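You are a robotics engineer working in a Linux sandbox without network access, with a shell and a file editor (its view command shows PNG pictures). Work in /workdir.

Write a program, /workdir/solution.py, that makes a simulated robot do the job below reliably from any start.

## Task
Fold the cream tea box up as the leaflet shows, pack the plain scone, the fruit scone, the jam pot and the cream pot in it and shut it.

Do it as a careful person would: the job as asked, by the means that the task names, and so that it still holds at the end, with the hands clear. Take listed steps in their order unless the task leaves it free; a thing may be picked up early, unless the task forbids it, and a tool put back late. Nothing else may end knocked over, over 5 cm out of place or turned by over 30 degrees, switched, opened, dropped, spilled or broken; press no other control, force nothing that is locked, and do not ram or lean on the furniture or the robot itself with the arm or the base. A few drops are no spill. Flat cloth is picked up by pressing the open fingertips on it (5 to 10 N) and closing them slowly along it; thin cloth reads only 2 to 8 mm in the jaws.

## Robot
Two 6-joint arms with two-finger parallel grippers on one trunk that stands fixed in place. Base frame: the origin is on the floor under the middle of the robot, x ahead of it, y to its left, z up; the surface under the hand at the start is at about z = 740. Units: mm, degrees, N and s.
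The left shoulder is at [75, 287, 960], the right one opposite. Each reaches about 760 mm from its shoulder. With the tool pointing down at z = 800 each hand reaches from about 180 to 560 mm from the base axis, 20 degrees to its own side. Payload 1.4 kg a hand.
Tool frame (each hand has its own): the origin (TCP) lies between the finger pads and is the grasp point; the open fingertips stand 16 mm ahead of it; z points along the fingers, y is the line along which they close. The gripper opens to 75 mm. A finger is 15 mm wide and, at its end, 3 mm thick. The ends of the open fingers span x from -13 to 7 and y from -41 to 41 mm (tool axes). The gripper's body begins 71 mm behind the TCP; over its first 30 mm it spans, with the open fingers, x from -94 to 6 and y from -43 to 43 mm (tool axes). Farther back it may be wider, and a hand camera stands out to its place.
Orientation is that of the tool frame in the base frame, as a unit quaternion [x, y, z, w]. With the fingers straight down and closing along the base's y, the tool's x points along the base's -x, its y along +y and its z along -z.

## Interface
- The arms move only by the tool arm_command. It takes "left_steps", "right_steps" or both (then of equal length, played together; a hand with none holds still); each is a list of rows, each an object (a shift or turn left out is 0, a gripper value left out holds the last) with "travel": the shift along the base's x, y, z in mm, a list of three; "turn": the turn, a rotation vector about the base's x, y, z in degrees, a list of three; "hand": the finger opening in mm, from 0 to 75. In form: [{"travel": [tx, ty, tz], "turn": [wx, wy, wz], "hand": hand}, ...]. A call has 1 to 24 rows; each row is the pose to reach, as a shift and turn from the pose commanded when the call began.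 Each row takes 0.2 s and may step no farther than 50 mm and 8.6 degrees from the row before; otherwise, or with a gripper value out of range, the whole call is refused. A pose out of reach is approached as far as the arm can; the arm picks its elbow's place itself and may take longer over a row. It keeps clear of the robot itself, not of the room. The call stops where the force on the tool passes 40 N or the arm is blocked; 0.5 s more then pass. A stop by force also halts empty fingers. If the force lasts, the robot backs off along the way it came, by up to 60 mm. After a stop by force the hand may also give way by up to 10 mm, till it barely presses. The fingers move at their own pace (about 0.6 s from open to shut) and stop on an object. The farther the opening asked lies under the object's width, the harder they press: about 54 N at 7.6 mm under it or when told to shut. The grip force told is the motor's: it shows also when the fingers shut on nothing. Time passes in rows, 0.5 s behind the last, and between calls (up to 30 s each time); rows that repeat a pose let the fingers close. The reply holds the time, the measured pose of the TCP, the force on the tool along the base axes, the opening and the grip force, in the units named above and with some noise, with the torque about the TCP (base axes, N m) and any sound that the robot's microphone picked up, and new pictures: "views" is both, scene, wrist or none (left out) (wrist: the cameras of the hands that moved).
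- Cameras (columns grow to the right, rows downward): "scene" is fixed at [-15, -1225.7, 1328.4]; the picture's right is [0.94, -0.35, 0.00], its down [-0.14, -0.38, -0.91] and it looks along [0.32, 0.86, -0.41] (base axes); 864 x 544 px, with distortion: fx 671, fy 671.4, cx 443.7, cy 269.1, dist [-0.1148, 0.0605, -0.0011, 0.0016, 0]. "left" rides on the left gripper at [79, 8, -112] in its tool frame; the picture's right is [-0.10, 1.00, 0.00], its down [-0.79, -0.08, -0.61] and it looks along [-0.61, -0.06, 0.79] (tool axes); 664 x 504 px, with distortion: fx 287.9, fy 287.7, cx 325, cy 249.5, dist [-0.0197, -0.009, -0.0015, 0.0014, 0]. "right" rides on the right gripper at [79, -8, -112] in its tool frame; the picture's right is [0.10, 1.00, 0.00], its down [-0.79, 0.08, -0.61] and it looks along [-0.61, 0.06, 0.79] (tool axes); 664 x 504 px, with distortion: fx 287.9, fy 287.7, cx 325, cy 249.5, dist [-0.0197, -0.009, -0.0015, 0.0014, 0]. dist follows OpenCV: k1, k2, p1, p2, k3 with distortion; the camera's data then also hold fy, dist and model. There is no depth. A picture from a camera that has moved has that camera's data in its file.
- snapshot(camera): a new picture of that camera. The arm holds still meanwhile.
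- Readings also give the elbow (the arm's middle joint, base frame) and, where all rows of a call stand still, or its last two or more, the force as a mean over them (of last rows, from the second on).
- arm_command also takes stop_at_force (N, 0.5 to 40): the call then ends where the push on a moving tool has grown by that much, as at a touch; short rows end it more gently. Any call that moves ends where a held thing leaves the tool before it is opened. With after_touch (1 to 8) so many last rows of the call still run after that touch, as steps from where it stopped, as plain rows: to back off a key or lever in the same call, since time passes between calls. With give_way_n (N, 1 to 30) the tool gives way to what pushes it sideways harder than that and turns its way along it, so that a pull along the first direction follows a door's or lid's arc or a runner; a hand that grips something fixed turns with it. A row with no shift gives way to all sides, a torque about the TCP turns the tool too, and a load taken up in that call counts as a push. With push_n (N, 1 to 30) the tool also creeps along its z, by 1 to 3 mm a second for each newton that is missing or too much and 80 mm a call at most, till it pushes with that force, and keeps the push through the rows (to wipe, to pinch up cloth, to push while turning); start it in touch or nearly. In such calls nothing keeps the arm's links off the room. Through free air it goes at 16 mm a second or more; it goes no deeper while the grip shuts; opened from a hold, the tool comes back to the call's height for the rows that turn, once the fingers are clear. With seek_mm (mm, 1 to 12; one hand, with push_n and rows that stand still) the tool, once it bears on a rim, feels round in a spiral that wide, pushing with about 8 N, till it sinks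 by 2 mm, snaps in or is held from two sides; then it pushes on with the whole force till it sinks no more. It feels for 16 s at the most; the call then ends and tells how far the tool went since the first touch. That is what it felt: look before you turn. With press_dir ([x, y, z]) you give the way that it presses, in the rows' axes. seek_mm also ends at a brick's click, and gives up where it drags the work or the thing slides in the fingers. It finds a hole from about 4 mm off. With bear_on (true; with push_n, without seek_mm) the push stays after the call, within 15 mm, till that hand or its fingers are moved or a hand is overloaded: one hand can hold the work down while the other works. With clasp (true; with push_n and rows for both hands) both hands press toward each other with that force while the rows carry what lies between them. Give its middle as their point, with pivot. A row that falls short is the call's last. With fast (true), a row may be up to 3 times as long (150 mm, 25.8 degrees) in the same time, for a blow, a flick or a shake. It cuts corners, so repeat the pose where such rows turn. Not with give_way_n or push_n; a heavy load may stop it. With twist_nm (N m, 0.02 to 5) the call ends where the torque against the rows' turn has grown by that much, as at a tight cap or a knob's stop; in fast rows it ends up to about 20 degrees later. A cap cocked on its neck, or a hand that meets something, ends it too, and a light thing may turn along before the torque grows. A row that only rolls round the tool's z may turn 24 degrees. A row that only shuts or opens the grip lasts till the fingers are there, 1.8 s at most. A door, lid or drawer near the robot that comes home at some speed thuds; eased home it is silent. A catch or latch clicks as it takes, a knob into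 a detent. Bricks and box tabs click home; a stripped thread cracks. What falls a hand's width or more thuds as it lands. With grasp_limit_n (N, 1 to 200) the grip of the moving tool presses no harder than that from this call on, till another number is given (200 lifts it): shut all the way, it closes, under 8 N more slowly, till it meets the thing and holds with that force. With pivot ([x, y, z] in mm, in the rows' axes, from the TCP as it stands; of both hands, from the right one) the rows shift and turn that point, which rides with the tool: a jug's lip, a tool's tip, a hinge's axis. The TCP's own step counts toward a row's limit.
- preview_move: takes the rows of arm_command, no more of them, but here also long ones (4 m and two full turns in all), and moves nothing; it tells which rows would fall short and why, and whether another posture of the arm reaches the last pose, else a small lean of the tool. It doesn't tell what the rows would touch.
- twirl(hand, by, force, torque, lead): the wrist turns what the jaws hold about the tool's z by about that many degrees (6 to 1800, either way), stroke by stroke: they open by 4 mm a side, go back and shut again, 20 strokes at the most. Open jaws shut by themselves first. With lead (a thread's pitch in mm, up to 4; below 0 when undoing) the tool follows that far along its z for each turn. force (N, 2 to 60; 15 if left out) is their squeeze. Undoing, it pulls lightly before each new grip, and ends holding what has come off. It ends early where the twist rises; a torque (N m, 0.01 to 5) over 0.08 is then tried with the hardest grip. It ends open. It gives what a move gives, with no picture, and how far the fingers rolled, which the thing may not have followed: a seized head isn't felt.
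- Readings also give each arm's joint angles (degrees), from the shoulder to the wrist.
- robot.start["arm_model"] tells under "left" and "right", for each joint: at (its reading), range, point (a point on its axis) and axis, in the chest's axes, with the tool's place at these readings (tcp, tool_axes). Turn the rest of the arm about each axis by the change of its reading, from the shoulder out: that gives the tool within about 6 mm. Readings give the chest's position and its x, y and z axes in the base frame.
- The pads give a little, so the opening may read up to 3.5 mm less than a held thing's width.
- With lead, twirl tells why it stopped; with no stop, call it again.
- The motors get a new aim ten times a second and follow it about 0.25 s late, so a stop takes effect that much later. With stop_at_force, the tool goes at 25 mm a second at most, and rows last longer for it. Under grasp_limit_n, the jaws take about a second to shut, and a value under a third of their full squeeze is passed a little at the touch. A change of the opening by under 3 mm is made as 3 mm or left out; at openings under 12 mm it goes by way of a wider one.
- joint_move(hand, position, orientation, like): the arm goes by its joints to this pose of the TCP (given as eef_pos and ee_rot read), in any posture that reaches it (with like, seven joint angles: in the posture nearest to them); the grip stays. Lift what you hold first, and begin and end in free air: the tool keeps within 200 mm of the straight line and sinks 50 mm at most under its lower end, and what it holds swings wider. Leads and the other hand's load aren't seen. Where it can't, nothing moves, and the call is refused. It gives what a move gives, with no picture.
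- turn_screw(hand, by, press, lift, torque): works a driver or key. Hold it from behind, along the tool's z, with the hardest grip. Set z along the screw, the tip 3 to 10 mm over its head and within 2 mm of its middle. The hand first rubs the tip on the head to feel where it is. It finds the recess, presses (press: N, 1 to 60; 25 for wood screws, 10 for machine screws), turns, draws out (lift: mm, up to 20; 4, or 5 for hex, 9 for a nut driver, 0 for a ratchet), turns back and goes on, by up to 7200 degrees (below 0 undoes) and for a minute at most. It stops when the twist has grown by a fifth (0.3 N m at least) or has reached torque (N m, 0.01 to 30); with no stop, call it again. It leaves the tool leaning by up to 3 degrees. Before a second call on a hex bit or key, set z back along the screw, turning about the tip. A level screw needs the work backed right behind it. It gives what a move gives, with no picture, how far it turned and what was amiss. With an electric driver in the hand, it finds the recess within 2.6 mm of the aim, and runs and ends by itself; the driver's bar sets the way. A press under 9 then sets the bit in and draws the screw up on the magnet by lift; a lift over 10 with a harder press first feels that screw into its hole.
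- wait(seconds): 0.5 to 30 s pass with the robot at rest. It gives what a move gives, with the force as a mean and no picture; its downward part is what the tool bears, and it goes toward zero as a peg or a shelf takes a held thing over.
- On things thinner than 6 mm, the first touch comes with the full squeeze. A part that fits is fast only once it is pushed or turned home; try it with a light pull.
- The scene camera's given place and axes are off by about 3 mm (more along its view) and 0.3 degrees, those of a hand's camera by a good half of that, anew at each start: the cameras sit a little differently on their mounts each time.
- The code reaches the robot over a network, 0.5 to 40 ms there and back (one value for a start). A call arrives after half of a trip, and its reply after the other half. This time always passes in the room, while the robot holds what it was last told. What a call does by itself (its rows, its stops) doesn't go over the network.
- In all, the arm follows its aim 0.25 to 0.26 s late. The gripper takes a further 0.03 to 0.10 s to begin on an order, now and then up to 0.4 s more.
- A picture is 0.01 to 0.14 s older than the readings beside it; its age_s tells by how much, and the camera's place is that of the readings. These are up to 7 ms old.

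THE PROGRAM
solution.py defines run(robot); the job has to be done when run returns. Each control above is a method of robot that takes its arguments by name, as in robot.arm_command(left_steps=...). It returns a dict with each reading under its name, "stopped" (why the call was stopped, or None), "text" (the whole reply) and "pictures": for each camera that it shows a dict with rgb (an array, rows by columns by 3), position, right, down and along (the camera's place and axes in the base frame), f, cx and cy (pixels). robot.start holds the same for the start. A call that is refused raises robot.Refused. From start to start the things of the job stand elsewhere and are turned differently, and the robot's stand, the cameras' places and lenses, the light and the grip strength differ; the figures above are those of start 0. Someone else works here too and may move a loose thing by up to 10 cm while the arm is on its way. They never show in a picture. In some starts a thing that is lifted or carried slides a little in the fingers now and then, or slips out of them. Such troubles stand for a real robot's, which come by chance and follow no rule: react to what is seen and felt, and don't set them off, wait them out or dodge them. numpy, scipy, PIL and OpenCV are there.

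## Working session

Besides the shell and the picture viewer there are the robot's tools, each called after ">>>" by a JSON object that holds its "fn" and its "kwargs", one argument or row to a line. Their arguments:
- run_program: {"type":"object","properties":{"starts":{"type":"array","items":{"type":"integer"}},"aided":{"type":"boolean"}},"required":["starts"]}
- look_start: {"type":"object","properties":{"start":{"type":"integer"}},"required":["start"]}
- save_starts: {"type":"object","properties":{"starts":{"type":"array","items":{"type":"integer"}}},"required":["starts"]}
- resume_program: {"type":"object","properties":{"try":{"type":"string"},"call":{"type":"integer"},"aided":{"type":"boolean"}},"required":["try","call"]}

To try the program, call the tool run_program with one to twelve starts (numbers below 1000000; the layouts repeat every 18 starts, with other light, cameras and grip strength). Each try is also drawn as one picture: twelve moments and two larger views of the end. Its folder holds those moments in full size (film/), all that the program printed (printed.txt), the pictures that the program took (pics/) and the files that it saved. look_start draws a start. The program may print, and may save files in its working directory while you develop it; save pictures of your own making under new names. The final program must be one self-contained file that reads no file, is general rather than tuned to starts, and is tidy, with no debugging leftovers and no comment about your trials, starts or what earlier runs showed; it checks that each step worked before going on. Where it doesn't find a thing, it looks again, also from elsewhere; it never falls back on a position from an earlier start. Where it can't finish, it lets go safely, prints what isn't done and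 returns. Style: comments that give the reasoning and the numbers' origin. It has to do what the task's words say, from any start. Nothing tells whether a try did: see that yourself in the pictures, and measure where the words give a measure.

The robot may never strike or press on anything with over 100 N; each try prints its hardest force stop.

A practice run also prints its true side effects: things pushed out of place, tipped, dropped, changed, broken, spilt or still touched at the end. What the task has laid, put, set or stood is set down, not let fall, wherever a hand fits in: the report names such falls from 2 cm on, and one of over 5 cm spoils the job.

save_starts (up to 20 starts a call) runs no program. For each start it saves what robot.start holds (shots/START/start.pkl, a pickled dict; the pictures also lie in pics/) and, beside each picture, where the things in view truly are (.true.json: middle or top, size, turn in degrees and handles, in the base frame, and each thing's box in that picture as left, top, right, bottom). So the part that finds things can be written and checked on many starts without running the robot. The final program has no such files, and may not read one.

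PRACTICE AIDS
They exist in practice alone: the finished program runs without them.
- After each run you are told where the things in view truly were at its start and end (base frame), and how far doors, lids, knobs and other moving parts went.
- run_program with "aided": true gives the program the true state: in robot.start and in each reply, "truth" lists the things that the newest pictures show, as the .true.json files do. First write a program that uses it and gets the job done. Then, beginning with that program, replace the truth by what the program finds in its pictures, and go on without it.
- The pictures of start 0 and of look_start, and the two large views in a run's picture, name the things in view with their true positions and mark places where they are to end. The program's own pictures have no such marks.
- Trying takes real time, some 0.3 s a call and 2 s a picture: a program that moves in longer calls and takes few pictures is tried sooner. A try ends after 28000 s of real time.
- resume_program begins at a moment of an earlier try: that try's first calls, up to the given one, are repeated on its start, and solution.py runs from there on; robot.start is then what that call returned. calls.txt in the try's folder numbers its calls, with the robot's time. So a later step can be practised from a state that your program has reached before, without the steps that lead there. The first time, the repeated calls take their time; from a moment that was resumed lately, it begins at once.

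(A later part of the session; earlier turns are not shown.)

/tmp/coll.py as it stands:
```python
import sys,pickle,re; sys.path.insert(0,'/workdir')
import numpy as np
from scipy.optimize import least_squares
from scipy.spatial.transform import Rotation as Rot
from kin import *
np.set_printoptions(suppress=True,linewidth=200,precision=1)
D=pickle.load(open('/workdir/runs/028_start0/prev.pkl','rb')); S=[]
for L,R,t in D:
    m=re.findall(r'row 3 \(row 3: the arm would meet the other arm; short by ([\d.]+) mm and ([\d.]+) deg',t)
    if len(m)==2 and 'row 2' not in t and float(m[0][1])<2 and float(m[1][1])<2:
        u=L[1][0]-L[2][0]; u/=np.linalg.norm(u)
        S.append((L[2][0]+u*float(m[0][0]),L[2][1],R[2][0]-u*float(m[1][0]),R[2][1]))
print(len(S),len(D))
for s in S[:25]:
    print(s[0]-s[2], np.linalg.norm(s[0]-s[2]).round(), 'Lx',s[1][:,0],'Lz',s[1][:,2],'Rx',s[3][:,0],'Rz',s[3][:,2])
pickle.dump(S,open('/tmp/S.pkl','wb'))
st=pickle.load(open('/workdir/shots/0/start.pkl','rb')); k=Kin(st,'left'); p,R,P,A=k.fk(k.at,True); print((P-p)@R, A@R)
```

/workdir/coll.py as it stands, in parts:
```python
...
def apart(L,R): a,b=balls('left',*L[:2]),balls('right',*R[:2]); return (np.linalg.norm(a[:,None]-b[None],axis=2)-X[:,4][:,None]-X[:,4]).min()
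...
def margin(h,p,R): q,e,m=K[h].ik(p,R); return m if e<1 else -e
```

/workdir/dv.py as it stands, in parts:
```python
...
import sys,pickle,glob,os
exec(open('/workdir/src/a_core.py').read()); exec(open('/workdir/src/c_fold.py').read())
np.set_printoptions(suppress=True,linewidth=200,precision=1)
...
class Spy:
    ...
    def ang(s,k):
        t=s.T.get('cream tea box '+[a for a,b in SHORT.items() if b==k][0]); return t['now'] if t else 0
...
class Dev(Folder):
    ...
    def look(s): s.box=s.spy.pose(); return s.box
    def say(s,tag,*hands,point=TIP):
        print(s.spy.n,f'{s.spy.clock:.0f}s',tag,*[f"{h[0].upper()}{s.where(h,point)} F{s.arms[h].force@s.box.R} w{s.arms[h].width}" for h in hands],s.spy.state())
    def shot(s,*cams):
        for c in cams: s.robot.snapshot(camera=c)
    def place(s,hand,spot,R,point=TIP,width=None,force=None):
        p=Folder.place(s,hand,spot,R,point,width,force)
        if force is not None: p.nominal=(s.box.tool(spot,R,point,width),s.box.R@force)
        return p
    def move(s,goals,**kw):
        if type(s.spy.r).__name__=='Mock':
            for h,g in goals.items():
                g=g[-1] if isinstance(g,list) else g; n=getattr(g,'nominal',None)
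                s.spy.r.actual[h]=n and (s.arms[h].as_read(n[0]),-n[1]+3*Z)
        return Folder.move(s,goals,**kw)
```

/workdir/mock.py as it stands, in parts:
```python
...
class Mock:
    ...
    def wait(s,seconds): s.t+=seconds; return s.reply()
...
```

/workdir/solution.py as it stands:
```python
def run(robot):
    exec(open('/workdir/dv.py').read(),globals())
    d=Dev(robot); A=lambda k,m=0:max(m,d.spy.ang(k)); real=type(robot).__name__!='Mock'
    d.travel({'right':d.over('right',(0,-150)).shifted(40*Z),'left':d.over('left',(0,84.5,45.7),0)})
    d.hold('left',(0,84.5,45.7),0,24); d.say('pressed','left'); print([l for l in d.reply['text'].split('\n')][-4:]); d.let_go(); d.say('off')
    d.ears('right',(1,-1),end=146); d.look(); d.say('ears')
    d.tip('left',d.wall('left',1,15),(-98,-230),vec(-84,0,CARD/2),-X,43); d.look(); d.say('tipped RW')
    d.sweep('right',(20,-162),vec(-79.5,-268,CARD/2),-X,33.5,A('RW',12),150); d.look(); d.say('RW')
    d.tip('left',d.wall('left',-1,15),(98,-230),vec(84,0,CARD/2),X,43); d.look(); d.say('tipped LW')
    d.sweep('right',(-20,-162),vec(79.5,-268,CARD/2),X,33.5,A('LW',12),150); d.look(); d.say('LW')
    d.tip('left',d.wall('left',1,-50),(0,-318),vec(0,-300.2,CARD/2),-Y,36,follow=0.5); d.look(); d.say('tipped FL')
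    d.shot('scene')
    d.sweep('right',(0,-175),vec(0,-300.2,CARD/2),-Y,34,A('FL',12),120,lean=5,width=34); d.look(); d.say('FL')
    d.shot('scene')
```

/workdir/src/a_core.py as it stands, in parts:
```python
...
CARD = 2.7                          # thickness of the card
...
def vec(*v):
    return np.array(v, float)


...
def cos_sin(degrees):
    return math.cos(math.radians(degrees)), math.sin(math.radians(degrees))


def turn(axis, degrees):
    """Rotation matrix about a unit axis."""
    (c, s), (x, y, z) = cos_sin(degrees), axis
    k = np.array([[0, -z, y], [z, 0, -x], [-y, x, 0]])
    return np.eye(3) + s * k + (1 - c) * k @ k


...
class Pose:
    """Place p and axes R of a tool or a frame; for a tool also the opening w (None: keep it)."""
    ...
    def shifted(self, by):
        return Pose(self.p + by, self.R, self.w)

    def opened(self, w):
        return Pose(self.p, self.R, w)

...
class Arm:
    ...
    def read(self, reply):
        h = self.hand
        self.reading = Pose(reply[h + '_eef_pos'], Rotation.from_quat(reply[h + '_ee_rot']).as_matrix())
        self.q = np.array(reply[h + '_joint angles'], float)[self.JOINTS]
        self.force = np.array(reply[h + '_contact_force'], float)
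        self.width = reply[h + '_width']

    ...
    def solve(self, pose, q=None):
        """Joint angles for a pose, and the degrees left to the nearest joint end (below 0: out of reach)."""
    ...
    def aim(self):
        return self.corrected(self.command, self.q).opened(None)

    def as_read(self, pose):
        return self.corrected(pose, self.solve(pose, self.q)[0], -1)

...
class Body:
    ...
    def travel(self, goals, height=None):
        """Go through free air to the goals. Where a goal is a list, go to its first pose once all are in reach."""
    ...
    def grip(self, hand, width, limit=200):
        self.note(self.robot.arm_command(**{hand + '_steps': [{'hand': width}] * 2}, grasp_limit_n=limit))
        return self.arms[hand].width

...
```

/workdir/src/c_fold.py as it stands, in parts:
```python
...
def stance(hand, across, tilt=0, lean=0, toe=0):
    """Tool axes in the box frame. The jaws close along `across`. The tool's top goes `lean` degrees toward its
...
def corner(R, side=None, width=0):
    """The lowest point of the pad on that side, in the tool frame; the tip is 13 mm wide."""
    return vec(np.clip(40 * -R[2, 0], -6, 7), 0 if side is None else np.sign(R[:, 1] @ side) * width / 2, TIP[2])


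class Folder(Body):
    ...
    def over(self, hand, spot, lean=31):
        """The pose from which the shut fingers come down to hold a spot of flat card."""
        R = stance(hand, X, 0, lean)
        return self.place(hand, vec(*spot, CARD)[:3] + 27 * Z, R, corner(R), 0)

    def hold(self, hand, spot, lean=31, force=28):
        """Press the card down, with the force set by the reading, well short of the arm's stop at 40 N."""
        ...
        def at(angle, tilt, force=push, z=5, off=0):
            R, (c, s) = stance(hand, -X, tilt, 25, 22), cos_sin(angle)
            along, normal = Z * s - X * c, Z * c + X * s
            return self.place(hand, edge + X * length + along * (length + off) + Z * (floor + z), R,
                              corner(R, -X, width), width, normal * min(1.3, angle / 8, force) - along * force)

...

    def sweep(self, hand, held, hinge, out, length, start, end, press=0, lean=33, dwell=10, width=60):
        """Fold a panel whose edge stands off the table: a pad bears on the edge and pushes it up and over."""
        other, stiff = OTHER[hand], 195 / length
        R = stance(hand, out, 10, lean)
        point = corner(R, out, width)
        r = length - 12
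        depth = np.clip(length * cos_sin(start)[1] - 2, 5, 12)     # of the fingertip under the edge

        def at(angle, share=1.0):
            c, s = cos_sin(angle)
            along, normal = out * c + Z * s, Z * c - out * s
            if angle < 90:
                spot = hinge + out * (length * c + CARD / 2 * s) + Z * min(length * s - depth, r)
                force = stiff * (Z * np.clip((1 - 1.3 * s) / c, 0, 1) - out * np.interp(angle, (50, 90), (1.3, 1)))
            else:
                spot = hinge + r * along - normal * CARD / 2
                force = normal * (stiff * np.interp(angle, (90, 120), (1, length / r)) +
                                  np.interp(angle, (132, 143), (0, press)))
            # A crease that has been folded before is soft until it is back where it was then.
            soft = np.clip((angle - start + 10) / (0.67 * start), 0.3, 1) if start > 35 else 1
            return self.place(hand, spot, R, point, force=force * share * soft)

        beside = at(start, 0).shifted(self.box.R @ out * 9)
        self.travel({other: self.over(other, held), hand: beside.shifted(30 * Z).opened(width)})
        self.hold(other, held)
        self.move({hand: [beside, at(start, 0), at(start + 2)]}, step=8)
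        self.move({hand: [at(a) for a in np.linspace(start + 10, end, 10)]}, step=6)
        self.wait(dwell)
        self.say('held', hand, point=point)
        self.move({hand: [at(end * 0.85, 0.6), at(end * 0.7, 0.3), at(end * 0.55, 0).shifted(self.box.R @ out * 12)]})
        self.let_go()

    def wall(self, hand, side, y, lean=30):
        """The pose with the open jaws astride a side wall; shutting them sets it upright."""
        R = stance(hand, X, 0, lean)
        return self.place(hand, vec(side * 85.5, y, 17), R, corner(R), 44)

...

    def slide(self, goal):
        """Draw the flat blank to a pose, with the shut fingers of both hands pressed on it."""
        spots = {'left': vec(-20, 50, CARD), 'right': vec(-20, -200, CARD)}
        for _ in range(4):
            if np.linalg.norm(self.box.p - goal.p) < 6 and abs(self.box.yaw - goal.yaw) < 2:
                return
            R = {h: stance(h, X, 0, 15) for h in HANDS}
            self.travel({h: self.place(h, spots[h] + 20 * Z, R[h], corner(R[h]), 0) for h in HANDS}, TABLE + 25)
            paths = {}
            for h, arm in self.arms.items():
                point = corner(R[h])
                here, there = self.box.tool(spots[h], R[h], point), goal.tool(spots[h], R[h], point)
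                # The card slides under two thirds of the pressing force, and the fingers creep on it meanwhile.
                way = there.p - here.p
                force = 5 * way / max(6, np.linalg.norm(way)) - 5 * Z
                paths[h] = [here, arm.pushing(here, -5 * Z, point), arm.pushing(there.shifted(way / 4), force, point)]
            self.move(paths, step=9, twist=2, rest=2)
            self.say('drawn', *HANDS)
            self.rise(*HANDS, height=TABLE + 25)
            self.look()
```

```bash
cd /workdir; cat coll.py; cat > /tmp/s.py <<'E'
import sys; sys.path.insert(0,'/workdir')
import mock,coll,numpy as np
exec(open('/workdir/dv.py').read(),globals())
for bx in ((398,25,-.6),(398,90,0),(375,-25,0)):
  d=Dev(mock.Mock(bx)); print(bx)
  def chk(g,hinge,out,end,follow):
    pivot,axis=d.box.at(hinge),d.box.R@np.cross(Z,out); r=[]
    for a in (0,end/2,end):
        p=Pose(pivot+turn(axis,a)@(g.p-pivot),turn(axis,a*follow)@g.R); q,m=d.arms['left'].solve(d.arms['left'].as_read(p)); r.append(m)
    return np.round(r)
  for lean in (0,15,30):
    for y in (-50,15,55):
        print(lean,y,'RW',chk(d.wall('left',1,y,lean),vec(-84,0,1),-X,43,1),'LW',chk(d.wall('left',-1,y,lean),vec(84,0,1),X,43,1),'FL',[chk(d.wall('left',s,y,lean),vec(0,-300,1),-Y,36,f)[2] for s in (1,-1) for f in (0,.5,1)])
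E
python3 /tmp/s.py
```

```text
import numpy as np,pickle
from kin import Kin
st=pickle.load(open('/workdir/shots/0/start.pkl','rb')); K={h:Kin(st,h) for h in('left','right')}
X=np.array([[0, 104, 12, -137, 12], [0, 88, -25, -127, 1], [0, 94, 35, -105, 10], [0, 77, -21, -86, 6], [0, 45, -10, -101, 5], [0, 49, -5, -139, 5], [0, 13, -1, -129, 3], [0, 24, -89, -94, 8], [0, -20, -12, -87, 5], [0, -6, 36, -86, -1], [0, -53, -58, -81, 8], [0, -58, -4, -82, 5], [0, -46, 55, -90, 5], [0, -98, -55, -87, 8], [0, -103, -10, -95, 9], [0, -94, 68, -76, 6], [0, 9, -43, 4, 7], [0, -8, 24, 5, 6], [0, 3, -37, -36, 8], [0, -4, 10, -22, 1], [0, -27, -37, -46, 7], [0, -30, 42, -52, 7], [0, -94, -44, -36, 9], [0, -81, 46, -49, 13], [1, -8, 26, 12, 11], [1, 3, -1, 21, 6], [1, -4, -5, 58, 4], [2, 61, 1, -9, 28], [2, 23, 5, -37, 23], [2, -14, 11, -57, 29], [2, 12, 28, -71, 24], [2, -2, -20, -104, 22], [3, 39, -7, 16, 30], [3, 64, -11, 11, 26], [3, 136, 23, 12, 35]],float); fi=X[:,0].astype(int)
def frames(h,p,R):
    q,_,_=K[h].ik(p,R); _,_,P,A=K[h].fk(q,True); m=1 if h=='left' else -1
    a=P[4]+A[4]*((P[5]-P[4])@A[4]); ax=A[4]*np.sign((P[4]-a)@A[4]); y=np.cross(R[:,2],ax); y/=np.linalg.norm(y)
    up=np.cross(ax,A[3]); up*=np.sign(up@(P[3]-a)); f=(P[2]-P[3])/np.linalg.norm(P[2]-P[3])
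    return [np.c_[R*[1,m,1],p],np.c_[ax,y*m,R[:,2],a],np.c_[ax,np.cross(ax,up)*m,-up,a],np.c_[f,np.cross(f,np.cross([0,0,1],f))/np.linalg.norm(np.cross([0,0,1],f)),np.cross([0,0,1],f)*m/np.linalg.norm(np.cross([0,0,1],f)),P[3]]]

W={'left':75,'right':75}
def balls(h,p,R):
    P=X[:,1:4].copy(); k=(fi==0)&(P[:,0]<30)&(np.abs(P[:,1])>20)
    P[k,1]=np.sign(P[k,1])*np.maximum(np.abs(P[k,1])-(75-W[h])/2,np.where(P[k,2]<-70,np.minimum(45,np.abs(P[k,1])),0))
    return np.einsum('nij,nj->ni',np.array(frames(h,p,R))[fi],np.c_[P,np.ones(len(X))])
def apart(L,R): a,b=balls('left',*L[:2]),balls('right',*R[:2]); return (np.linalg.norm(a[:,None]-b[None],axis=2)-X[:,4][:,None]-X[:,4]).min()
def trunk(h,p,R): c=balls(h,p,R); return (np.linalg.norm(np.maximum(np.c_[c[:,0]-140,c[:,2]-920,830-c[:,2]],0),axis=1)-X[:,4]).min()
def margin(h,p,R): q,e,m=K[h].ik(p,R); return m if e<1 else -e
(398, 25, -0.6)
0 -50 RW [-30.  38.  53.] LW [ 38. -10. -82.] FL [np.float64(-104.0), np.float64(-153.0), np.float64(-199.0), np.float64(-10.0), np.float64(-61.0), np.float64(-104.0)]
0 15 RW [13. 49. 56.] LW [ 46.   7. -56.] FL [np.float64(-84.0), np.float64(-127.0), np.float64(-167.0), np.float64(-2.0), np.float64(-33.0), np.float64(-68.0)]
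0 55 RW [24. 54. 57.] LW [ 51.  11. -34.] FL [np.float64(-73.0), np.float64(-113.0), np.float64(-149.0), np.float64(-1.0), np.float64(-19.0), np.float64(-48.0)]
15 -50 RW [20. 58. 62.] LW [ 57.  16. -63.] FL [np.float64(-65.0), np.float64(-114.0), np.float64(-163.0), np.float64(22.0), np.float64(-22.0), np.float64(-70.0)]
15 15 RW [35. 58. 53.] LW [ 62.  21. -35.] FL [np.float64(-52.0), np.float64(-93.0), np.float64(-135.0), np.float64(21.0), np.float64(-9.0), np.float64(-41.0)]
15 55 RW [38. 54. 45.] LW [ 55.  23. -16.] FL [np.float64(-45.0), np.float64(-83.0), np.float64(-121.0), np.float64(18.0), np.float64(-6.0), np.float64(-26.0)]
30 -50 RW [46. 60. 54.] LW [ 61.  37. -26.] FL [np.float64(-26.0), np.float64(-64.0), np.float64(-121.0), np.float64(46.0), np.float64(17.0), np.float64(-28.0)]
30 15 RW [50. 54. 42.] LW [ 50.  36. -27.] FL [np.float64(-18.0), np.float64(-58.0), np.float64(-99.0), np.float64(40.0), np.float64(16.0), np.float64(-19.0)]
30 55 RW [48. 49. 36.] LW [ 44.  34. -19.] FL [np.float64(-16.0), np.float64(-52.0), np.float64(-89.0), np.float64(35.0), np.float64(14.0), np.float64(-11.0)]
(398, 90, 0)
0 -50 RW [13. 49. 56.] LW [ 46.   7. -55.] FL [np.float64(-62.0), np.float64(-105.0), np.float64(-147.0), np.float64(11.0), np.float64(-12.0), np.float64(-50.0)]
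0 15 RW [28. 56. 52.] LW [ 53.  13. -25.] FL [np.float64(-50.0), np.float64(-83.0), np.float64(-117.0), np.float64(9.0), np.float64(-12.0), np.float64(-18.0)]
0 55 RW [33. 52. 45.] LW [ 54.  16. -10.] FL [np.float64(-43.0), np.float64(-72.0), np.float64(-101.0), np.float64(7.0), np.float64(-11.0), np.float64(-34.0)]
15 -50 RW [35. 58. 53.] LW [ 63.  22. -34.] FL [np.float64(-25.0), np.float64(-64.0), np.float64(-114.0), np.float64(30.0), np.float64(6.0), np.float64(-20.0)]
15 15 RW [40. 51. 41.] LW [51. 23. -5.] FL [np.float64(-21.0), np.float64(-56.0), np.float64(-90.0), np.float64(25.0), np.float64(6.0), np.float64(-18.0)]
15 55 RW [42. 47. 36.] LW [ 45.  24. -28.] FL [np.float64(-19.0), np.float64(-50.0), np.float64(-79.0), np.float64(21.0), np.float64(4.0), np.float64(-15.0)]
30 -50 RW [51. 54. 42.] LW [ 50.  37. -23.] FL [np.float64(16.0), np.float64(-35.0), np.float64(-75.0), np.float64(48.0), np.float64(26.0), np.float64(1.0)]
30 15 RW [46. 47. 33.] LW [ 41.  33. -17.] FL [np.float64(12.0), np.float64(-24.0), np.float64(-56.0), np.float64(40.0), np.float64(22.0), np.float64(2.0)]
30 55 RW [40. 41. 29.] LW [ 38.  30. -18.] FL [np.float64(7.0), np.float64(-23.0), np.float64(-54.0), np.float64(33.0), np.float64(18.0), np.float64(1.0)]
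(375, -25, 0)
0 -50 RW [-49.  27.  51.] LW [  31.  -21. -100.] FL [np.float64(-126.0), np.float64(-179.0), np.float64(-226.0), np.float64(-40.0), np.float64(-95.0), np.float64(-141.0)]
0 15 RW [-10.  43.  53.] LW [ 42.   4. -63.] FL [np.float64(-102.0), np.float64(-149.0), np.float64(-192.0), np.float64(-16.0), np.float64(-63.0), np.float64(-103.0)]
0 55 RW [20. 50. 54.] LW [ 47.  10. -43.] FL [np.float64(-91.0), np.float64(-134.0), np.float64(-173.0), np.float64(-14.0), np.float64(-47.0), np.float64(-82.0)]
15 -50 RW [-13.  53.  62.] LW [ 54.  14. -64.] FL [np.float64(-81.0), np.float64(-137.0), np.float64(-189.0), np.float64(13.0), np.float64(-53.0), np.float64(-105.0)]
15 15 RW [34. 62. 60.] LW [ 61.  23. -39.] FL [np.float64(-52.0), np.float64(-112.0), np.float64(-159.0), np.float64(16.0), np.float64(-24.0), np.float64(-72.0)]
15 55 RW [39. 61. 51.] LW [ 60.  25. -18.] FL [np.float64(-55.0), np.float64(-100.0), np.float64(-142.0), np.float64(15.0), np.float64(-12.0), np.float64(-55.0)]
30 -50 RW [47. 66. 61.] LW [ 68.  40. -27.] FL [np.float64(-36.0), np.float64(-89.0), np.float64(-144.0), np.float64(44.0), np.float64(0.0), np.float64(-60.0)]
30 15 RW [53. 60. 47.] LW [ 54.  42. -15.] FL [np.float64(-20.0), np.float64(-65.0), np.float64(-118.0), np.float64(40.0), np.float64(11.0), np.float64(-33.0)]
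30 55 RW [55. 57. 40.] LW [ 46.  41. -10.] FL [np.float64(-18.0), np.float64(-51.0), np.float64(-106.0), np.float64(36.0), np.float64(10.0), np.float64(-19.0)]
```

```bash
cd /workdir; sed -i "s/vec(84,0,CARD\/2),X,43); d.look(); d.say('tipped LW')/vec(84,0,CARD\/2),X,42,follow=.85); d.look(); d.say('tipped LW')/; s/d.wall('left',1,-50),(0,-318),vec(0,-300.2,CARD\/2),-Y,36,follow=0.5/d.wall('left',-1,-30),(0,-318),vec(0,-300.2,CARD\/2),-Y,38,follow=0.3/" solution.py; python3 mock.py 398 25 -0.6 | grep -v '^[0-9]'
```

```text
['']
   ! 52 arm_command ['MOCK row 18 apart/trunk/margin [159. 230.  -4.] at left[381.  42. 880.] right[ 466. -226.  740.]']
worst [12. 55. -4.] time 201.10000000000005
```

>>> {"fn": "resume_program", "kwargs": {
  "try": "060_start0",
  "call": 122,
  "aided": true
}}

```text
start 0: the program ran to its end; ended at 497 s after 93 calls; force stops 0; side effects: none; picture: runs/061_start0/film.png
truly, at the start (base frame, mm): cream tea box middle [443.0, 8.0, 741.0], turned 176.0 degrees; plain scone middle [447.0, 347.0, 760.0], turned 157.0 degrees; cream tea box inside top [442.0, 6.0, 743.0], turned 176.0 degrees; fruit scone middle [530.0, 312.0, 760.0], turned -163.0 degrees; jam pot middle [465.0, -460.0, 760.0], turned 110.0 degrees; cream pot middle [380.0, -490.0, 759.0], turned 110.0 degrees; cream tea box right back ear middle [330.0, -95.0, 741.0], turned to 0.0 degrees (shut 90.0, open 0.0); cream tea box right lid wing middle [333.0, -205.0, 741.0], turned to 0.0 degrees (shut 90.0, open 0.0); cream tea box right front ear middle [344.0, 127.0, 741.0], turned to -0.0 degrees (shut 90.0, open 0.0); cream tea box right side middle [337.0, 15.0, 741.0], turned to 0.0 degrees (shut 90.0, open 0.0); cream tea box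 lid middle [429.0, -208.0, 741.0], turned to 0.0 degrees (shut 90.0, open 0.0); cream tea box back wall middle [436.0, -103.0, 741.0], turned to -0.0 degrees (shut 90.0, open 0.0); cream tea box front wall middle [450.0, 118.0, 741.0], turned to -0.0 degrees (shut 90.0, open 0.0); cream tea box wall top middle [451.0, 143.0, 741.0], turned to 0.0 degrees (shut 90.0, open 0.0); cream tea box lid flap middle [423.0, -309.0, 741.0], turned to 0.0 degrees (shut 90.0, open 0.0); cream tea box inner wall middle [453.0, 168.0, 741.0], turned to 0.0 degrees (shut 90.0, open 0.0)
truly, at the end (base frame, mm): cream tea box middle [403.0, 14.0, 743.0], turned 174.0 degrees; plain scone middle [447.0, 347.0, 760.0], turned 157.0 degrees; cream tea box inside top [403.0, 12.0, 744.0], turned 174.0 degrees; fruit scone middle [530.0, 312.0, 760.0], turned -163.0 degrees; jam pot middle [465.0, -460.0, 760.0], turned 110.0 degrees; cream pot middle [380.0, -490.0, 759.0], turned 110.0 degrees; cream tea box lid flap middle [372.0, -287.0, 758.0], turned to 80.3 degrees (shut 90.0, open 0.0); cream tea box lid middle [381.0, -201.0, 742.0], turned to 2.8 degrees (shut 90.0, open 0.0); cream tea box back wall middle [392.0, -96.0, 743.0], turned to -3.5 degrees (shut 90.0, open 0.0); cream tea box right lid wing middle [301.0, -196.0, 758.0], turned to 89.0 degrees (shut 90.0, open 0.0); cream tea box left back ear middle [454.0, -76.0, 765.0], turned to 92.7 degrees (shut 90.0, open 0.0); cream tea box right back ear middle [335.0, -66.0, 765.0], turned to 87.4 degrees (shut 90.0, open 0.0); cream tea box left lid wing middle [471.0, -213.0, 754.0], turned to 47.3 degrees (shut 90.0, open 0.0); cream tea box left side middle [487.0, 6.0, 764.0], turned to 90.2 degrees (shut 90.0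, open 0.0); cream tea box right side middle [319.0, 23.0, 764.0], turned to 89.3 degrees (shut 90.0, open 0.0); preserves tray middle [422.0, -475.0, 745.0], turned 110.0 degrees
truly, parts that move: cream tea box right back ear turns from 90 (shut) to 0 (open) degrees: 0 at the start, -6.1 to 147.7 on the way, 87.4 at the end; cream tea box right lid wing turns from 90 (shut) to 0 (open) degrees: 0 at the start, 0 to 149.8 on the way, 89 at the end; cream tea box right front ear turns from 90 (shut) to 0 (open) degrees: -0 at the start, -0 to 89.7 on the way, 89.5 at the end; cream tea box right side turns from 90 (shut) to 0 (open) degrees: 0 at the start, 0 to 90 on the way, 89.3 at the end; cream tea box lid turns from 90 (shut) to 0 (open) degrees: 0 at the start, -10.8 to 5.8 on the way, 2.8 at the end; cream tea box back wall turns from 90 (shut) to 0 (open) degrees: -0 at the start, -19.6 to 0.3 on the way, -3.5 at the end; cream tea box front wall turns from 90 (shut) to 0 (open) degrees: -0 at the start, -0 to 90.2 on the way, 89.3 at the end; cream tea box wall top turns from 90 (shut) to 0 (open) degrees: 0 at the start, 0 to 97.5 on the way, 88.4 at the end
90.0]", 'chest position: [-0.2, 0.0, 960.1]', 'chest axes: [[1.0, 0.0, 0.0003], [0.0, 1.0, 0.0001], [-0.0003, -0.0001, 1.0]]']
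6 287s off box[398.  25.] -0.6 RS=89 LS=89 RFE=90 LFE=90 RBE=-6 LBE=-13 FW=89 WT=88 IW=90
13 300s turn 146 R[ 66.5 -56.9  19.3] F[-0.8 -0.3  0.6] w0.0 box[398.  25.] -0.6 RS=89 LS=89 RFE=90 LFE=90 RBE=-6 LBE=157 FW=89 WT=88 IW=90
15 311s off R[  49.5 -111.9   52.5] F[ 1.2  0.3 -1.1] w0.0 box[398.  25.] -0.6 RS=89 LS=89 RFE=90 LFE=90 RBE=-6? LBE=93 FW=89 WT=88 IW=90
18 320s turn 146 R[-64.  -61.6  15. ] F[ 0.1 -0.5  0.5] w0.0 box[398.  25.] -0.6 RS=89 LS=89 RFE=90 LFE=90 RBE=147 LBE=93 FW=89 WT=88 IW=91
20 331s off R[ -49.3 -110.    54. ] F[ 1.2  0.6 -2.2] w0.0 box[398.  25.] -0.6 RS=89 LS=89 RFE=90 LFE=90 RBE=88 LBE=93 FW=89 WT=88 IW=91
22 334s ears box[398.  25.] -0.6 RS=89 LS=89 RFE=90 LFE=90 RBE=88 LBE=93 FW=89 WT=88 IW=91
26 340s grasp 2.3 L[84.2  9.5 20. ] F[-2.5  1.7  0.5] w2.3 box[399.  25.] -0.6 z742 tilt1 RS=89? LS=89 RFE=90 LFE=90 RBE=88 LBE=93 FW=89 WT=88 IW=91
35 359s tipped RW box[399.  24.] -0.6 RS=89? LS=90 RFE=90 LFE=90 RBE=88 LBE=93 FW=89 WT=88 IW=91 BW=-2? RW=17
42 382s held R[ -46.3 -271.4   15. ] F[-2.8  0.5  4.5] w59.9 box[397.  24.] 1.1 RS=89 LS=90 RFE=90? LFE=90? RBE=88 LBE=93 FW=89? WT=88? IW=91 RW=150
45 387s RW box[397.  24.] 1.1 RS=89 LS=90 RFE=90? LFE=90? RBE=88 LBE=93 FW=89? WT=88 IW=91 RW=89
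49 394s grasp 2.3 L[-85.1   9.8  19.7] F[ 0.5 -0.   0.2] w2.3 box[395.  24.] 1.7 RS=89 LS=90? RFE=90 LFE=90 RBE=88 LBE=93 FW=89 WT=88 IW=91 RW=89?
58 413s tipped LW box[396.  22.] 1.1 RS=89 LS=90? RFE=90 LFE=90 RBE=88 LBE=93 FW=89 WT=88 IW=91 RW=89? LW=15
65 436s held R[  60.3 -272.1    8.3] F[ 5.1 -0.6  4. ] w60.5 box[405.  18.] -5.1 RS=89 LS=90 RFE=90? LFE=90? RBE=88 LBE=93 FW=89? WT=88? IW=91 RW=89 LW=87
68 442s LW box[406.  16.] -5.7 RS=89 LS=90 RFE=90? LFE=90? RBE=88 LBE=93 FW=89? WT=88 IW=91? RW=89 LW=47
72 448s grasp 2.3 L[-85.7 -35.5  19.4] F[-0.   0.2 -0.5] w2.3 box[404.  17.] -5.7 RS=89 LS=90? RFE=90 LFE=90? RBE=88 LBE=93? FW=89 WT=88 IW=91 RW=89 LW=47
81 468s tipped FL box[403.  14.] -5.8 z743 tilt1 RS=89 LS=90? RFE=90 LFE=90? RBE=87 LBE=93? FW=89 WT=88 IW=91 BW=-3 LID=3 FL=18 RW=89 LW=47
89 491s held R[  -0.7 -277.5   22.4] F[ 1.4 -2.6  0.6] w34.2 box[403.  14.] -5.8 z742 tilt1 RS=89 LS=90 RFE=90? LFE=90? RBE=87 LBE=93 FW=89? WT=88? IW=91? BW=-3 LID=3 FL=136 RW=89 LW=47
92 497s FL box[403.  14.] -5.8 z743 tilt1 RS=89 LS=90 RFE=90? LFE=90? RBE=87 LBE=93 FW=89? WT=88? IW=91? BW=-4 LID=3 FL=80 RW=89 LW=47
```

```bash
cd /workdir; ls runs | tail -3; head -c 1500 runs/061_start0/printed.txt; echo; tail -4 runs/061_start0/calls.txt; ls runs/061_start0/pics
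```

```text
059_start0
060_start0
061_start0
   ! 3 arm_command ['heard: click, click']
4 286s pressed L[-3.3 85.4 41.9] F[ 0.6 -0.9 23.5] w0.0 box[398.  25.] -0.6 RS=89 LS=89 RFE=90 LFE=90 RBE=-6 LBE=-13 FW=90 WT=88 IW=91
['right_elbow: [173.9, -258.8, 1204.0]', "left joints allow a turn about the tool's z of: [50.0, -190.0]", 'chest position: [-0.2, 0.0, 960.1]', 'chest axes: [[1.0, 0.0, 0.0003], [0.0, 1.0, 0.0001], [-0.0003, -0.0001, 1.0]]']
6 287s off box[398.  25.] -0.6 RS=89 LS=89 RFE=90 LFE=90 RBE=-6 LBE=-13 FW=89 WT=88 IW=90
13 300s turn 146 R[ 66.5 -56.9  19.3] F[-0.8 -0.3  0.6] w0.0 box[398.  25.] -0.6 RS=89 LS=89 RFE=90 LFE=90 RBE=-6 LBE=157 FW=89 WT=88 IW=90
15 311s off R[  49.5 -111.9   52.5] F[ 1.2  0.3 -1.1] w0.0 box[398.  25.] -0.6 RS=89 LS=89 RFE=90 LFE=90 RBE=-6? LBE=93 FW=89 WT=88 IW=90
18 320s turn 146 R[-64.  -61.6  15. ] F[ 0.1 -0.5  0.5] w0.0 box[398.  25.] -0.6 RS=89 LS=89 RFE=90 LFE=90 RBE=147 LBE=93 FW=89 WT=88 IW=91
20 331s off R[ -49.3 -110.    54. ] F[ 1.2  0.6 -2.2] w0.0 box[398.  25.] -0.6 RS=89 LS=89 RFE=90 LFE=90 RBE=88 LBE=93 FW=89 WT=88 IW=91
22 334s ears box[398.  25.] -0.6 RS=89 LS=89 RFE=90 LFE=90 RBE=88 LBE=93 FW=89 WT=88 IW=91
26 340s grasp 2.3 L[84.2  9.5 20. ] F[-2.5  1.7  0.5] w2.3 box[399.  25.] -0.6 z742 tilt1 RS=89? LS=89 RFE=90 LFE=90 RBE=88 LBE=93 FW=89 WT=88 IW=91
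35 359s tipped RW box[399.  24.] -0.6 RS=89? LS=90 RFE=90 LFE=90 RBE=88 LBE=93 FW=89 WT=88 IW=91 BW=-2? RW=17
42 382s held R[ -46.3 -271.4   15. ] F[-2.8  0.5  4.5] w59.9 box[397.  24.] 1.1 RS=89 LS=90 RFE=90? L
212 493.4 s arm_command
213 495.5 s arm_command
214 496.6 s arm_command
215 496.7 s snapshot
246_scene.json
246_scene.png
258_scene.json
258_scene.png
```

View /workdir/runs/061_start0/film.png

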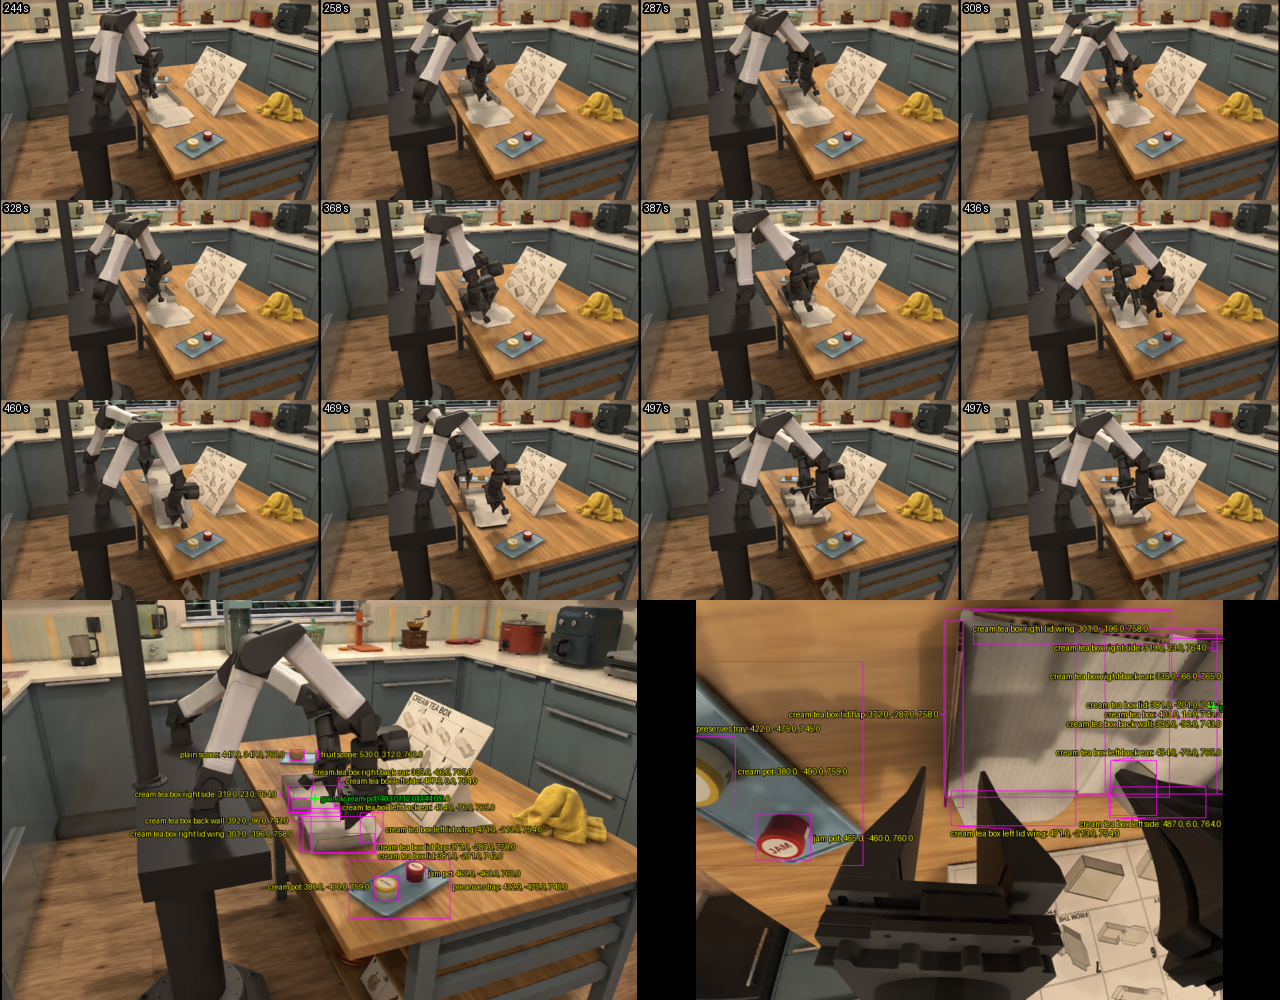

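```bash
cd /workdir; cat > /tmp/s.py <<'E'
import sys; sys.path.insert(0,'/workdir')
import mock,coll,numpy as np
exec(open('/workdir/dv.py').read(),globals())
for bx in ((398,25,0),(385,90,0)):
  d=Dev(mock.Mock(bx)); print(bx)
  for side in (-1,1):
   for hl,wl in ((31,33),(38,38),(44,33),(44,40)):
    for hx in (30,):
      out=[]
      for hy in (-162,-175,-190,-205):
        R=stance('left',X,0,hl); L=d.place('left',vec(-side*hx,hy,2.7),R,corner(R),0); coll.W['left']=0; coll.W['right']=34
        R=stance('right',side*X,10,wl); c=[]
        for x,z in ((115,3),(80,25),(55,13)):
            W=d.place('right',vec(side*x,-268,z),R,corner(R,side*X,34),34); c.append(coll.apart((L.p,L.R),(W.p,W.R)))
        out.append((round(min(c)),round(coll.margin('left',L.p,L.R))))
      print(side,hl,wl,hx,out,round(coll.margin('right',W.p,W.R)))
E
python3 /tmp/s.py
```

```text
(398, 25, 0)
-1 31 33 30 [(21, 51), (9, 45), (-3, 36), (-1, 15)] 28
-1 38 38 30 [(43, 56), (32, 54), (21, 51), (8, 47)] 24
-1 44 33 30 [(42, 58), (36, 57), (26, 55), (11, 52)] 28
-1 44 40 30 [(50, 58), (43, 57), (36, 55), (24, 52)] 22
1 31 33 30 [(11, 62), (9, 60), (15, 57), (10, 54)] 28
1 38 38 30 [(28, 65), (18, 64), (10, 61), (10, 59)] 25
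1 44 33 30 [(34, 61), (24, 61), (16, 62), (13, 61)] 28
1 44 40 30 [(44, 61), (32, 61), (20, 62), (11, 61)] 24
(385, 90, 0)
-1 31 33 30 [(21, 63), (9, 62), (-3, 60), (-1, 58)] 33
-1 38 38 30 [(43, 60), (32, 61), (21, 61), (8, 62)] 32
-1 44 33 30 [(42, 55), (36, 56), (26, 56), (11, 57)] 33
-1 44 40 30 [(50, 55), (43, 56), (36, 56), (24, 57)] 32
1 31 33 30 [(11, 68), (9, 68), (15, 69), (10, 67)] 39
1 38 38 30 [(28, 62), (18, 63), (10, 64), (10, 64)] 37
1 44 33 30 [(34, 58), (24, 59), (16, 59), (13, 60)] 39
1 44 40 30 [(44, 58), (32, 59), (20, 59), (11, 60)] 36
```

```bash
cd /workdir; python3 - <<'E'
s=open('src/c_fold.py').read()
s=s.replace("press=0, lean=33, dwell=10, width=60):","press=0, lean=33, dwell=10, width=60, away=31, inset=12):")
s=s.replace("r = length - 12\n","r = length - inset\n")
s=s.replace("length * cos_sin(start)[1] - 2, 5, 12)","length * cos_sin(start)[1] - 2, 5, inset)")
s=s.replace('''        self.travel({other: self.over(other, held), hand: beside.shifted(30 * Z).opened(width)})
        self.hold(other, held)
''','''        self.travel({other: self.over(other, held, away), hand: beside.shifted(30 * Z).opened(width)})
        self.hold(other, held, away)
''')
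s=s.replace('''    def slide(self, goal):''','''    def lift_lid(self, flap, end=42):
        hand, pivot = 'right', vec(0, -89, CARD / 2)

        def at(angle, off=0):
            R = turn(-X, angle)
            c, s = cos_sin(flap)
            spot = pivot + R @ (vec(0, -211.2, 0) + (16 + off) * vec(0, -c, s))
            return self.place(hand, spot, R @ stance(hand, Y, flap - 105))

        self.travel({'left': self.over('left', (0, 20)), hand: at(0, 45).opened(40)})
        self.move({hand: at(0)}, rest=1)
        self.say(f'grasp {self.grip(hand, 0, 20)}', hand)
        self.hold('left', (0, 20), force=20)
        self.move({hand: [at(a) for a in np.linspace(0, end, 6)[1:]]}, step=14)
        self.wait(3)
        self.say('lifted', hand)
        self.move({hand: [at(0.75 * end), at(0.45 * end)]}, step=14)
        self.grip(hand, 40)
        self.move({hand: at(0.45 * end, 45)}, step=20)
        self.say('let go', hand)

    def slide(self, goal):''')
open('src/c_fold.py','w').write(s)
E
cat > solution.py <<'E'
def run(robot):
    exec(open('/workdir/dv.py').read(),globals())
    d=Dev(robot); A=lambda k,m=0:max(m,d.spy.ang(k)); real=type(robot).__name__!='Mock'
    d.sweep('right',(-30,-178),vec(79.5,-268,CARD/2),X,33.5,A('LW',12),150,width=34,away=42,inset=8); d.look(); d.say('LW')
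    d.sweep('right',(0,-175),vec(0,-300.2,CARD/2),-Y,34,A('FL',80),155,lean=5,width=34,away=42,inset=8); d.look(); d.say('FL')
    d.lift_lid(A('FL',85)); d.shot('scene')
    # push the lid's front corner up with the shut fingers
    def corner_at(bw,lid,r=168):
        return vec(0,-89,CARD/2)+43.2*vec(0,-cos_sin(bw)[0],cos_sin(bw)[1])+r*vec(0,-cos_sin(bw+lid)[0],cos_sin(bw+lid)[1])
    def at(bw,lid,tilt,off=0):
        c,s=cos_sin(bw+lid); n=vec(0,s,c)
        R=stance('right',-Y,tilt); back=turn(X,tilt)@Z
        p=corner_at(bw,lid)-(6+off)*(-turn(X,tilt)@-Y)-22*back
        return d.place('right',p,R,width=0)
    bw,lid=A('BW',18),A('LID',0)
    d.move({'right':[d.arms['right'].aim.shifted(-d.box.R@Y*40).opened(0),at(bw,lid,55,20),at(bw,lid,55)]},step=25,twist=8)
    for bw,lid,tilt in ((35,6,50),(50,8,42),(65,9,32),(80,10,20),(90,12,10),(90,25,0)):
        d.move({'right':at(bw,lid,tilt)},step=14,rest=1); d.say(f'push {bw} {lid}','right')
    d.wait(10); d.shot('scene')
    d.move({'right':[at(80,10,20),at(65,5,32),at(50,0,42,20)]},step=20); d.say('released','right'); d.shot('scene')
E
python3 mock.py 403 14 -5.8 | grep -v '^[0-9]'
```

```text
worst [21. 99.  3.] time 100.30000000000003
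```

>>> {"fn": "resume_program", "kwargs": {
  "try": "061_start0",
  "call": 214,
  "aided": true
}}

```text
start 0: the program ran to its end; ended at 604 s after 43 calls; force stops 0; side effects: tea carton is still touched; picture: runs/062_start0/film.png
truly, at the start (base frame, mm): cream tea box middle [443.0, 8.0, 741.0], turned 176.0 degrees; plain scone middle [447.0, 347.0, 760.0], turned 157.0 degrees; cream tea box inside top [442.0, 6.0, 743.0], turned 176.0 degrees; fruit scone middle [530.0, 312.0, 760.0], turned -163.0 degrees; jam pot middle [465.0, -460.0, 760.0], turned 110.0 degrees; cream pot middle [380.0, -490.0, 759.0], turned 110.0 degrees; cream tea box right back ear middle [330.0, -95.0, 741.0], turned to 0.0 degrees (shut 90.0, open 0.0); cream tea box right lid wing middle [333.0, -205.0, 741.0], turned to 0.0 degrees (shut 90.0, open 0.0); cream tea box right front ear middle [344.0, 127.0, 741.0], turned to -0.0 degrees (shut 90.0, open 0.0); cream tea box right side middle [337.0, 15.0, 741.0], turned to 0.0 degrees (shut 90.0, open 0.0); cream tea box lid middle [429.0, -208.0, 741.0], turned to 0.0 degrees (shut 90.0, open 0.0); cream tea box back wall middle [436.0, -103.0, 741.0], turned to -0.0 degrees (shut 90.0, open 0.0); cream tea box front wall middle [450.0, 118.0, 741.0], turned to -0.0 degrees (shut 90.0, open 0.0); cream tea box wall top middle [451.0, 143.0, 741.0], turned to 0.0 degrees (shut 90.0, open 0.0); cream tea box lid flap middle [423.0, -309.0, 741.0], turned to 0.0 degrees (shut 90.0, open 0.0); cream tea box inner wall middle [453.0, 168.0, 741.0], turned to 0.0 degrees (shut 90.0, open 0.0)
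truly, at the end (base frame, mm): cream tea box middle [406.0, 17.0, 741.0], turned 172.0 degrees; plain scone middle [447.0, 347.0, 760.0], turned 157.0 degrees; cream tea box inside top [406.0, 15.0, 743.0], turned 172.0 degrees; fruit scone middle [530.0, 312.0, 760.0], turned -163.0 degrees; jam pot middle [465.0, -460.0, 760.0], turned 110.0 degrees; cream pot middle [380.0, -490.0, 759.0], turned 110.0 degrees; cream tea box inner wall middle [417.0, 98.0, 764.0], turned to 90.7 degrees (shut 90.0, open 0.0); cream tea box front wall middle [418.0, 105.0, 763.0], turned to 89.3 degrees (shut 90.0, open 0.0); cream tea box wall top middle [418.0, 102.0, 785.0], turned to 88.4 degrees (shut 90.0, open 0.0); cream tea box right side middle [323.0, 29.0, 763.0], turned to 89.2 degrees (shut 90.0, open 0.0); cream tea box right front ear middle [361.0, 110.0, 763.0], turned to 89.5 degrees (shut 90.0, open 0.0); cream tea box left side middle [489.0, 5.0, 763.0], turned to 90.1 degrees (shut 90.0, open 0.0); cream tea box right back ear middle [335.0, -61.0, 763.0], turned to 87.2 degrees (shut 90.0, open 0.0); cream tea box left back ear middle [453.0, -75.0, 763.0], turned to 92.5 degrees (shut 90.0, open 0.0); cream tea box lid flap middle [365.0, -281.0, 773.0], turned to 80.9 degrees (shut 90.0, open 0.0); cream tea box back wall middle [391.0, -93.0, 744.0], turned to 6.6 degrees (shut 90.0, open 0.0)
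truly, parts that move: cream tea box right back ear turns from 90 (shut) to 0 (open) degrees: 0 at the start, -6.1 to 147.7 on the way, 87.2 at the end; cream tea box right lid wing turns from 90 (shut) to 0 (open) degrees: 0 at the start, 0 to 149.8 on the way, 89 at the end; cream tea box right front ear turns from 90 (shut) to 0 (open) degrees: -0 at the start, -0 to 89.5 on the way, 89.5 at the end; cream tea box right side turns from 90 (shut) to 0 (open) degrees: 0 at the start, 0 to 89.4 on the way, 89.2 at the end; cream tea box lid turns from 90 (shut) to 0 (open) degrees: 0 at the start, -10.8 to 12.9 on the way, -3.2 at the end; cream tea box back wall turns from 90 (shut) to 0 (open) degrees: -0 at the start, -19.6 to 6.6 on the way, 6.6 at the end; cream tea box front wall turns from 90 (shut) to 0 (open) degrees: -0 at the start, -0 to 89.5 on the way, 89.3 at the end; cream tea box wall top turns from 90 (shut) to 0 (open) degrees: 0 at the start, 0 to 88.5 on the way, 88.4 at the end
7 521s held R[  52.6 -273.     9.8] F[ 2.4 -0.6  3.7] w34.4 box[407.  11.] -8.0 z743 tilt1 RS=89 LS=90 RBE=87 LBE=93 BW=-4 LID=3 FL=80 RW=89 LW=154
10 527s LW box[407.  11.] -8.0 z743 tilt1 RS=89 LS=90 RBE=87 LBE=93 BW=-4 LID=3 FL=80 RW=89 LW=92
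17 550s held R[  -0.3 -269.5   12.1] F[-1.1 -0.9  3. ] w34.0 box[407.  11.] -8.0 z743 tilt1 RS=89 LS=90 RBE=87 LBE=93 BW=-4 LID=3 FL=160 RW=89 LW=92
20 555s FL box[407.  12.] -8.0 z743 tilt1 RS=89 LS=90 RBE=87 LBE=93 BW=-4 LID=3 FL=96 RW=89 LW=92
24 562s grasp 2.5 R[  -0.7 -298.9   18.2] F[-0.5 -0.6  0.3] w2.5 box[407.  17.] -8.0 z745 tilt2 RS=89 LS=90 RFE=90 LFE=90 RBE=87? LBE=93? FW=89 WT=88 IW=91 BW=-4? FL=82 RW=89 LW=92?
28 572s lifted R[  -1.7 -234.6  152.5] F[-2.2 -2.1 -0.9] w2.5 box[406.  17.] -8.0 RS=89 LS=90 RFE=90 LFE=90 RBE=87? LBE=93? FW=89 WT=88 IW=91 BW=-4? LID=13 FL=79 RW=89 LW=92?
31 577s let go R[  -0.4 -264.8  124.3] F[-0.9 -1.  -1.9] w39.4 box[406.  17.] -8.0 RS=89 LS=90 RFE=90 LFE=90 RBE=87 LBE=92 FW=89 WT=88 IW=91 BW=-4? LID=-2? FL=81 RW=89? LW=92?
34 582s push 35 6 R[   0.  -236.8  117.8] F[ 1.6 -2.  -1.1] w0.0 box[406.  17.] -8.0 RS=89 LS=90 RFE=90 LFE=90 RBE=87 LBE=92 FW=89 WT=88 IW=91 BW=-4? LID=-3? FL=81 RW=89? LW=92?
35 584s push 50 8 R[   0.6 -195.7  157.6] F[ 4.1 -1.2  0. ] w0.0 box[406.  17.] -8.0 RS=89 LS=90 RFE=90 LFE=90 RBE=87 LBE=92 FW=89 WT=88 IW=91 BW=7 LID=-3? FL=81? RW=89? LW=92?
36 585s push 65 9 R[  -0.3 -147.5  180.6] F[-0.3  0.6 -0.8] w0.0 box[406.  17.] -8.0 RS=89 LS=90 RFE=90 LFE=90 RBE=87 LBE=92 FW=89 WT=88 IW=91 BW=7 LID=-3? FL=81? RW=89? LW=92?
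37 587s push 80 10 R[  1.2 -94.6 190.3] F[-1.7 -0.  -1.1] w0.0 box[406.  17.] -8.0 RS=89 LS=90 RFE=90 LFE=90 RBE=87 LBE=92 FW=89 WT=88 IW=91 BW=7 LID=-3? FL=81? RW=89? LW=92?
38 589s push 90 12 R[  0.1 -56.3 187.9] F[-3.4 -1.7 -1.2] w0.0 box[406.  17.] -8.0 RS=89 LS=90 RFE=90 LFE=90 RBE=87 LBE=92 FW=89 WT=88 IW=91 BW=7 LID=-3? FL=81? RW=89? LW=92?
39 590s push 90 25 R[ -0.1 -25.3 175.1] F[-4.4 -5.5 -1.8] w0.0 box[406.  17.] -8.0 RS=89 LS=90 RFE=90 LFE=90 RBE=87 LBE=92 FW=89 WT=88 IW=91 BW=7 LID=-3? FL=81? RW=89? LW=92?
42 604s released R[  -1.2 -229.4  130. ] F[-2.1  0.2  1.6] w0.0 box[406.  17.] -8.0 RS=89 LS=90 RFE=90 LFE=90 RBE=87 LBE=92 FW=89 WT=88 IW=91 BW=7? LID=-3? FL=81 RW=89? LW=92?
```

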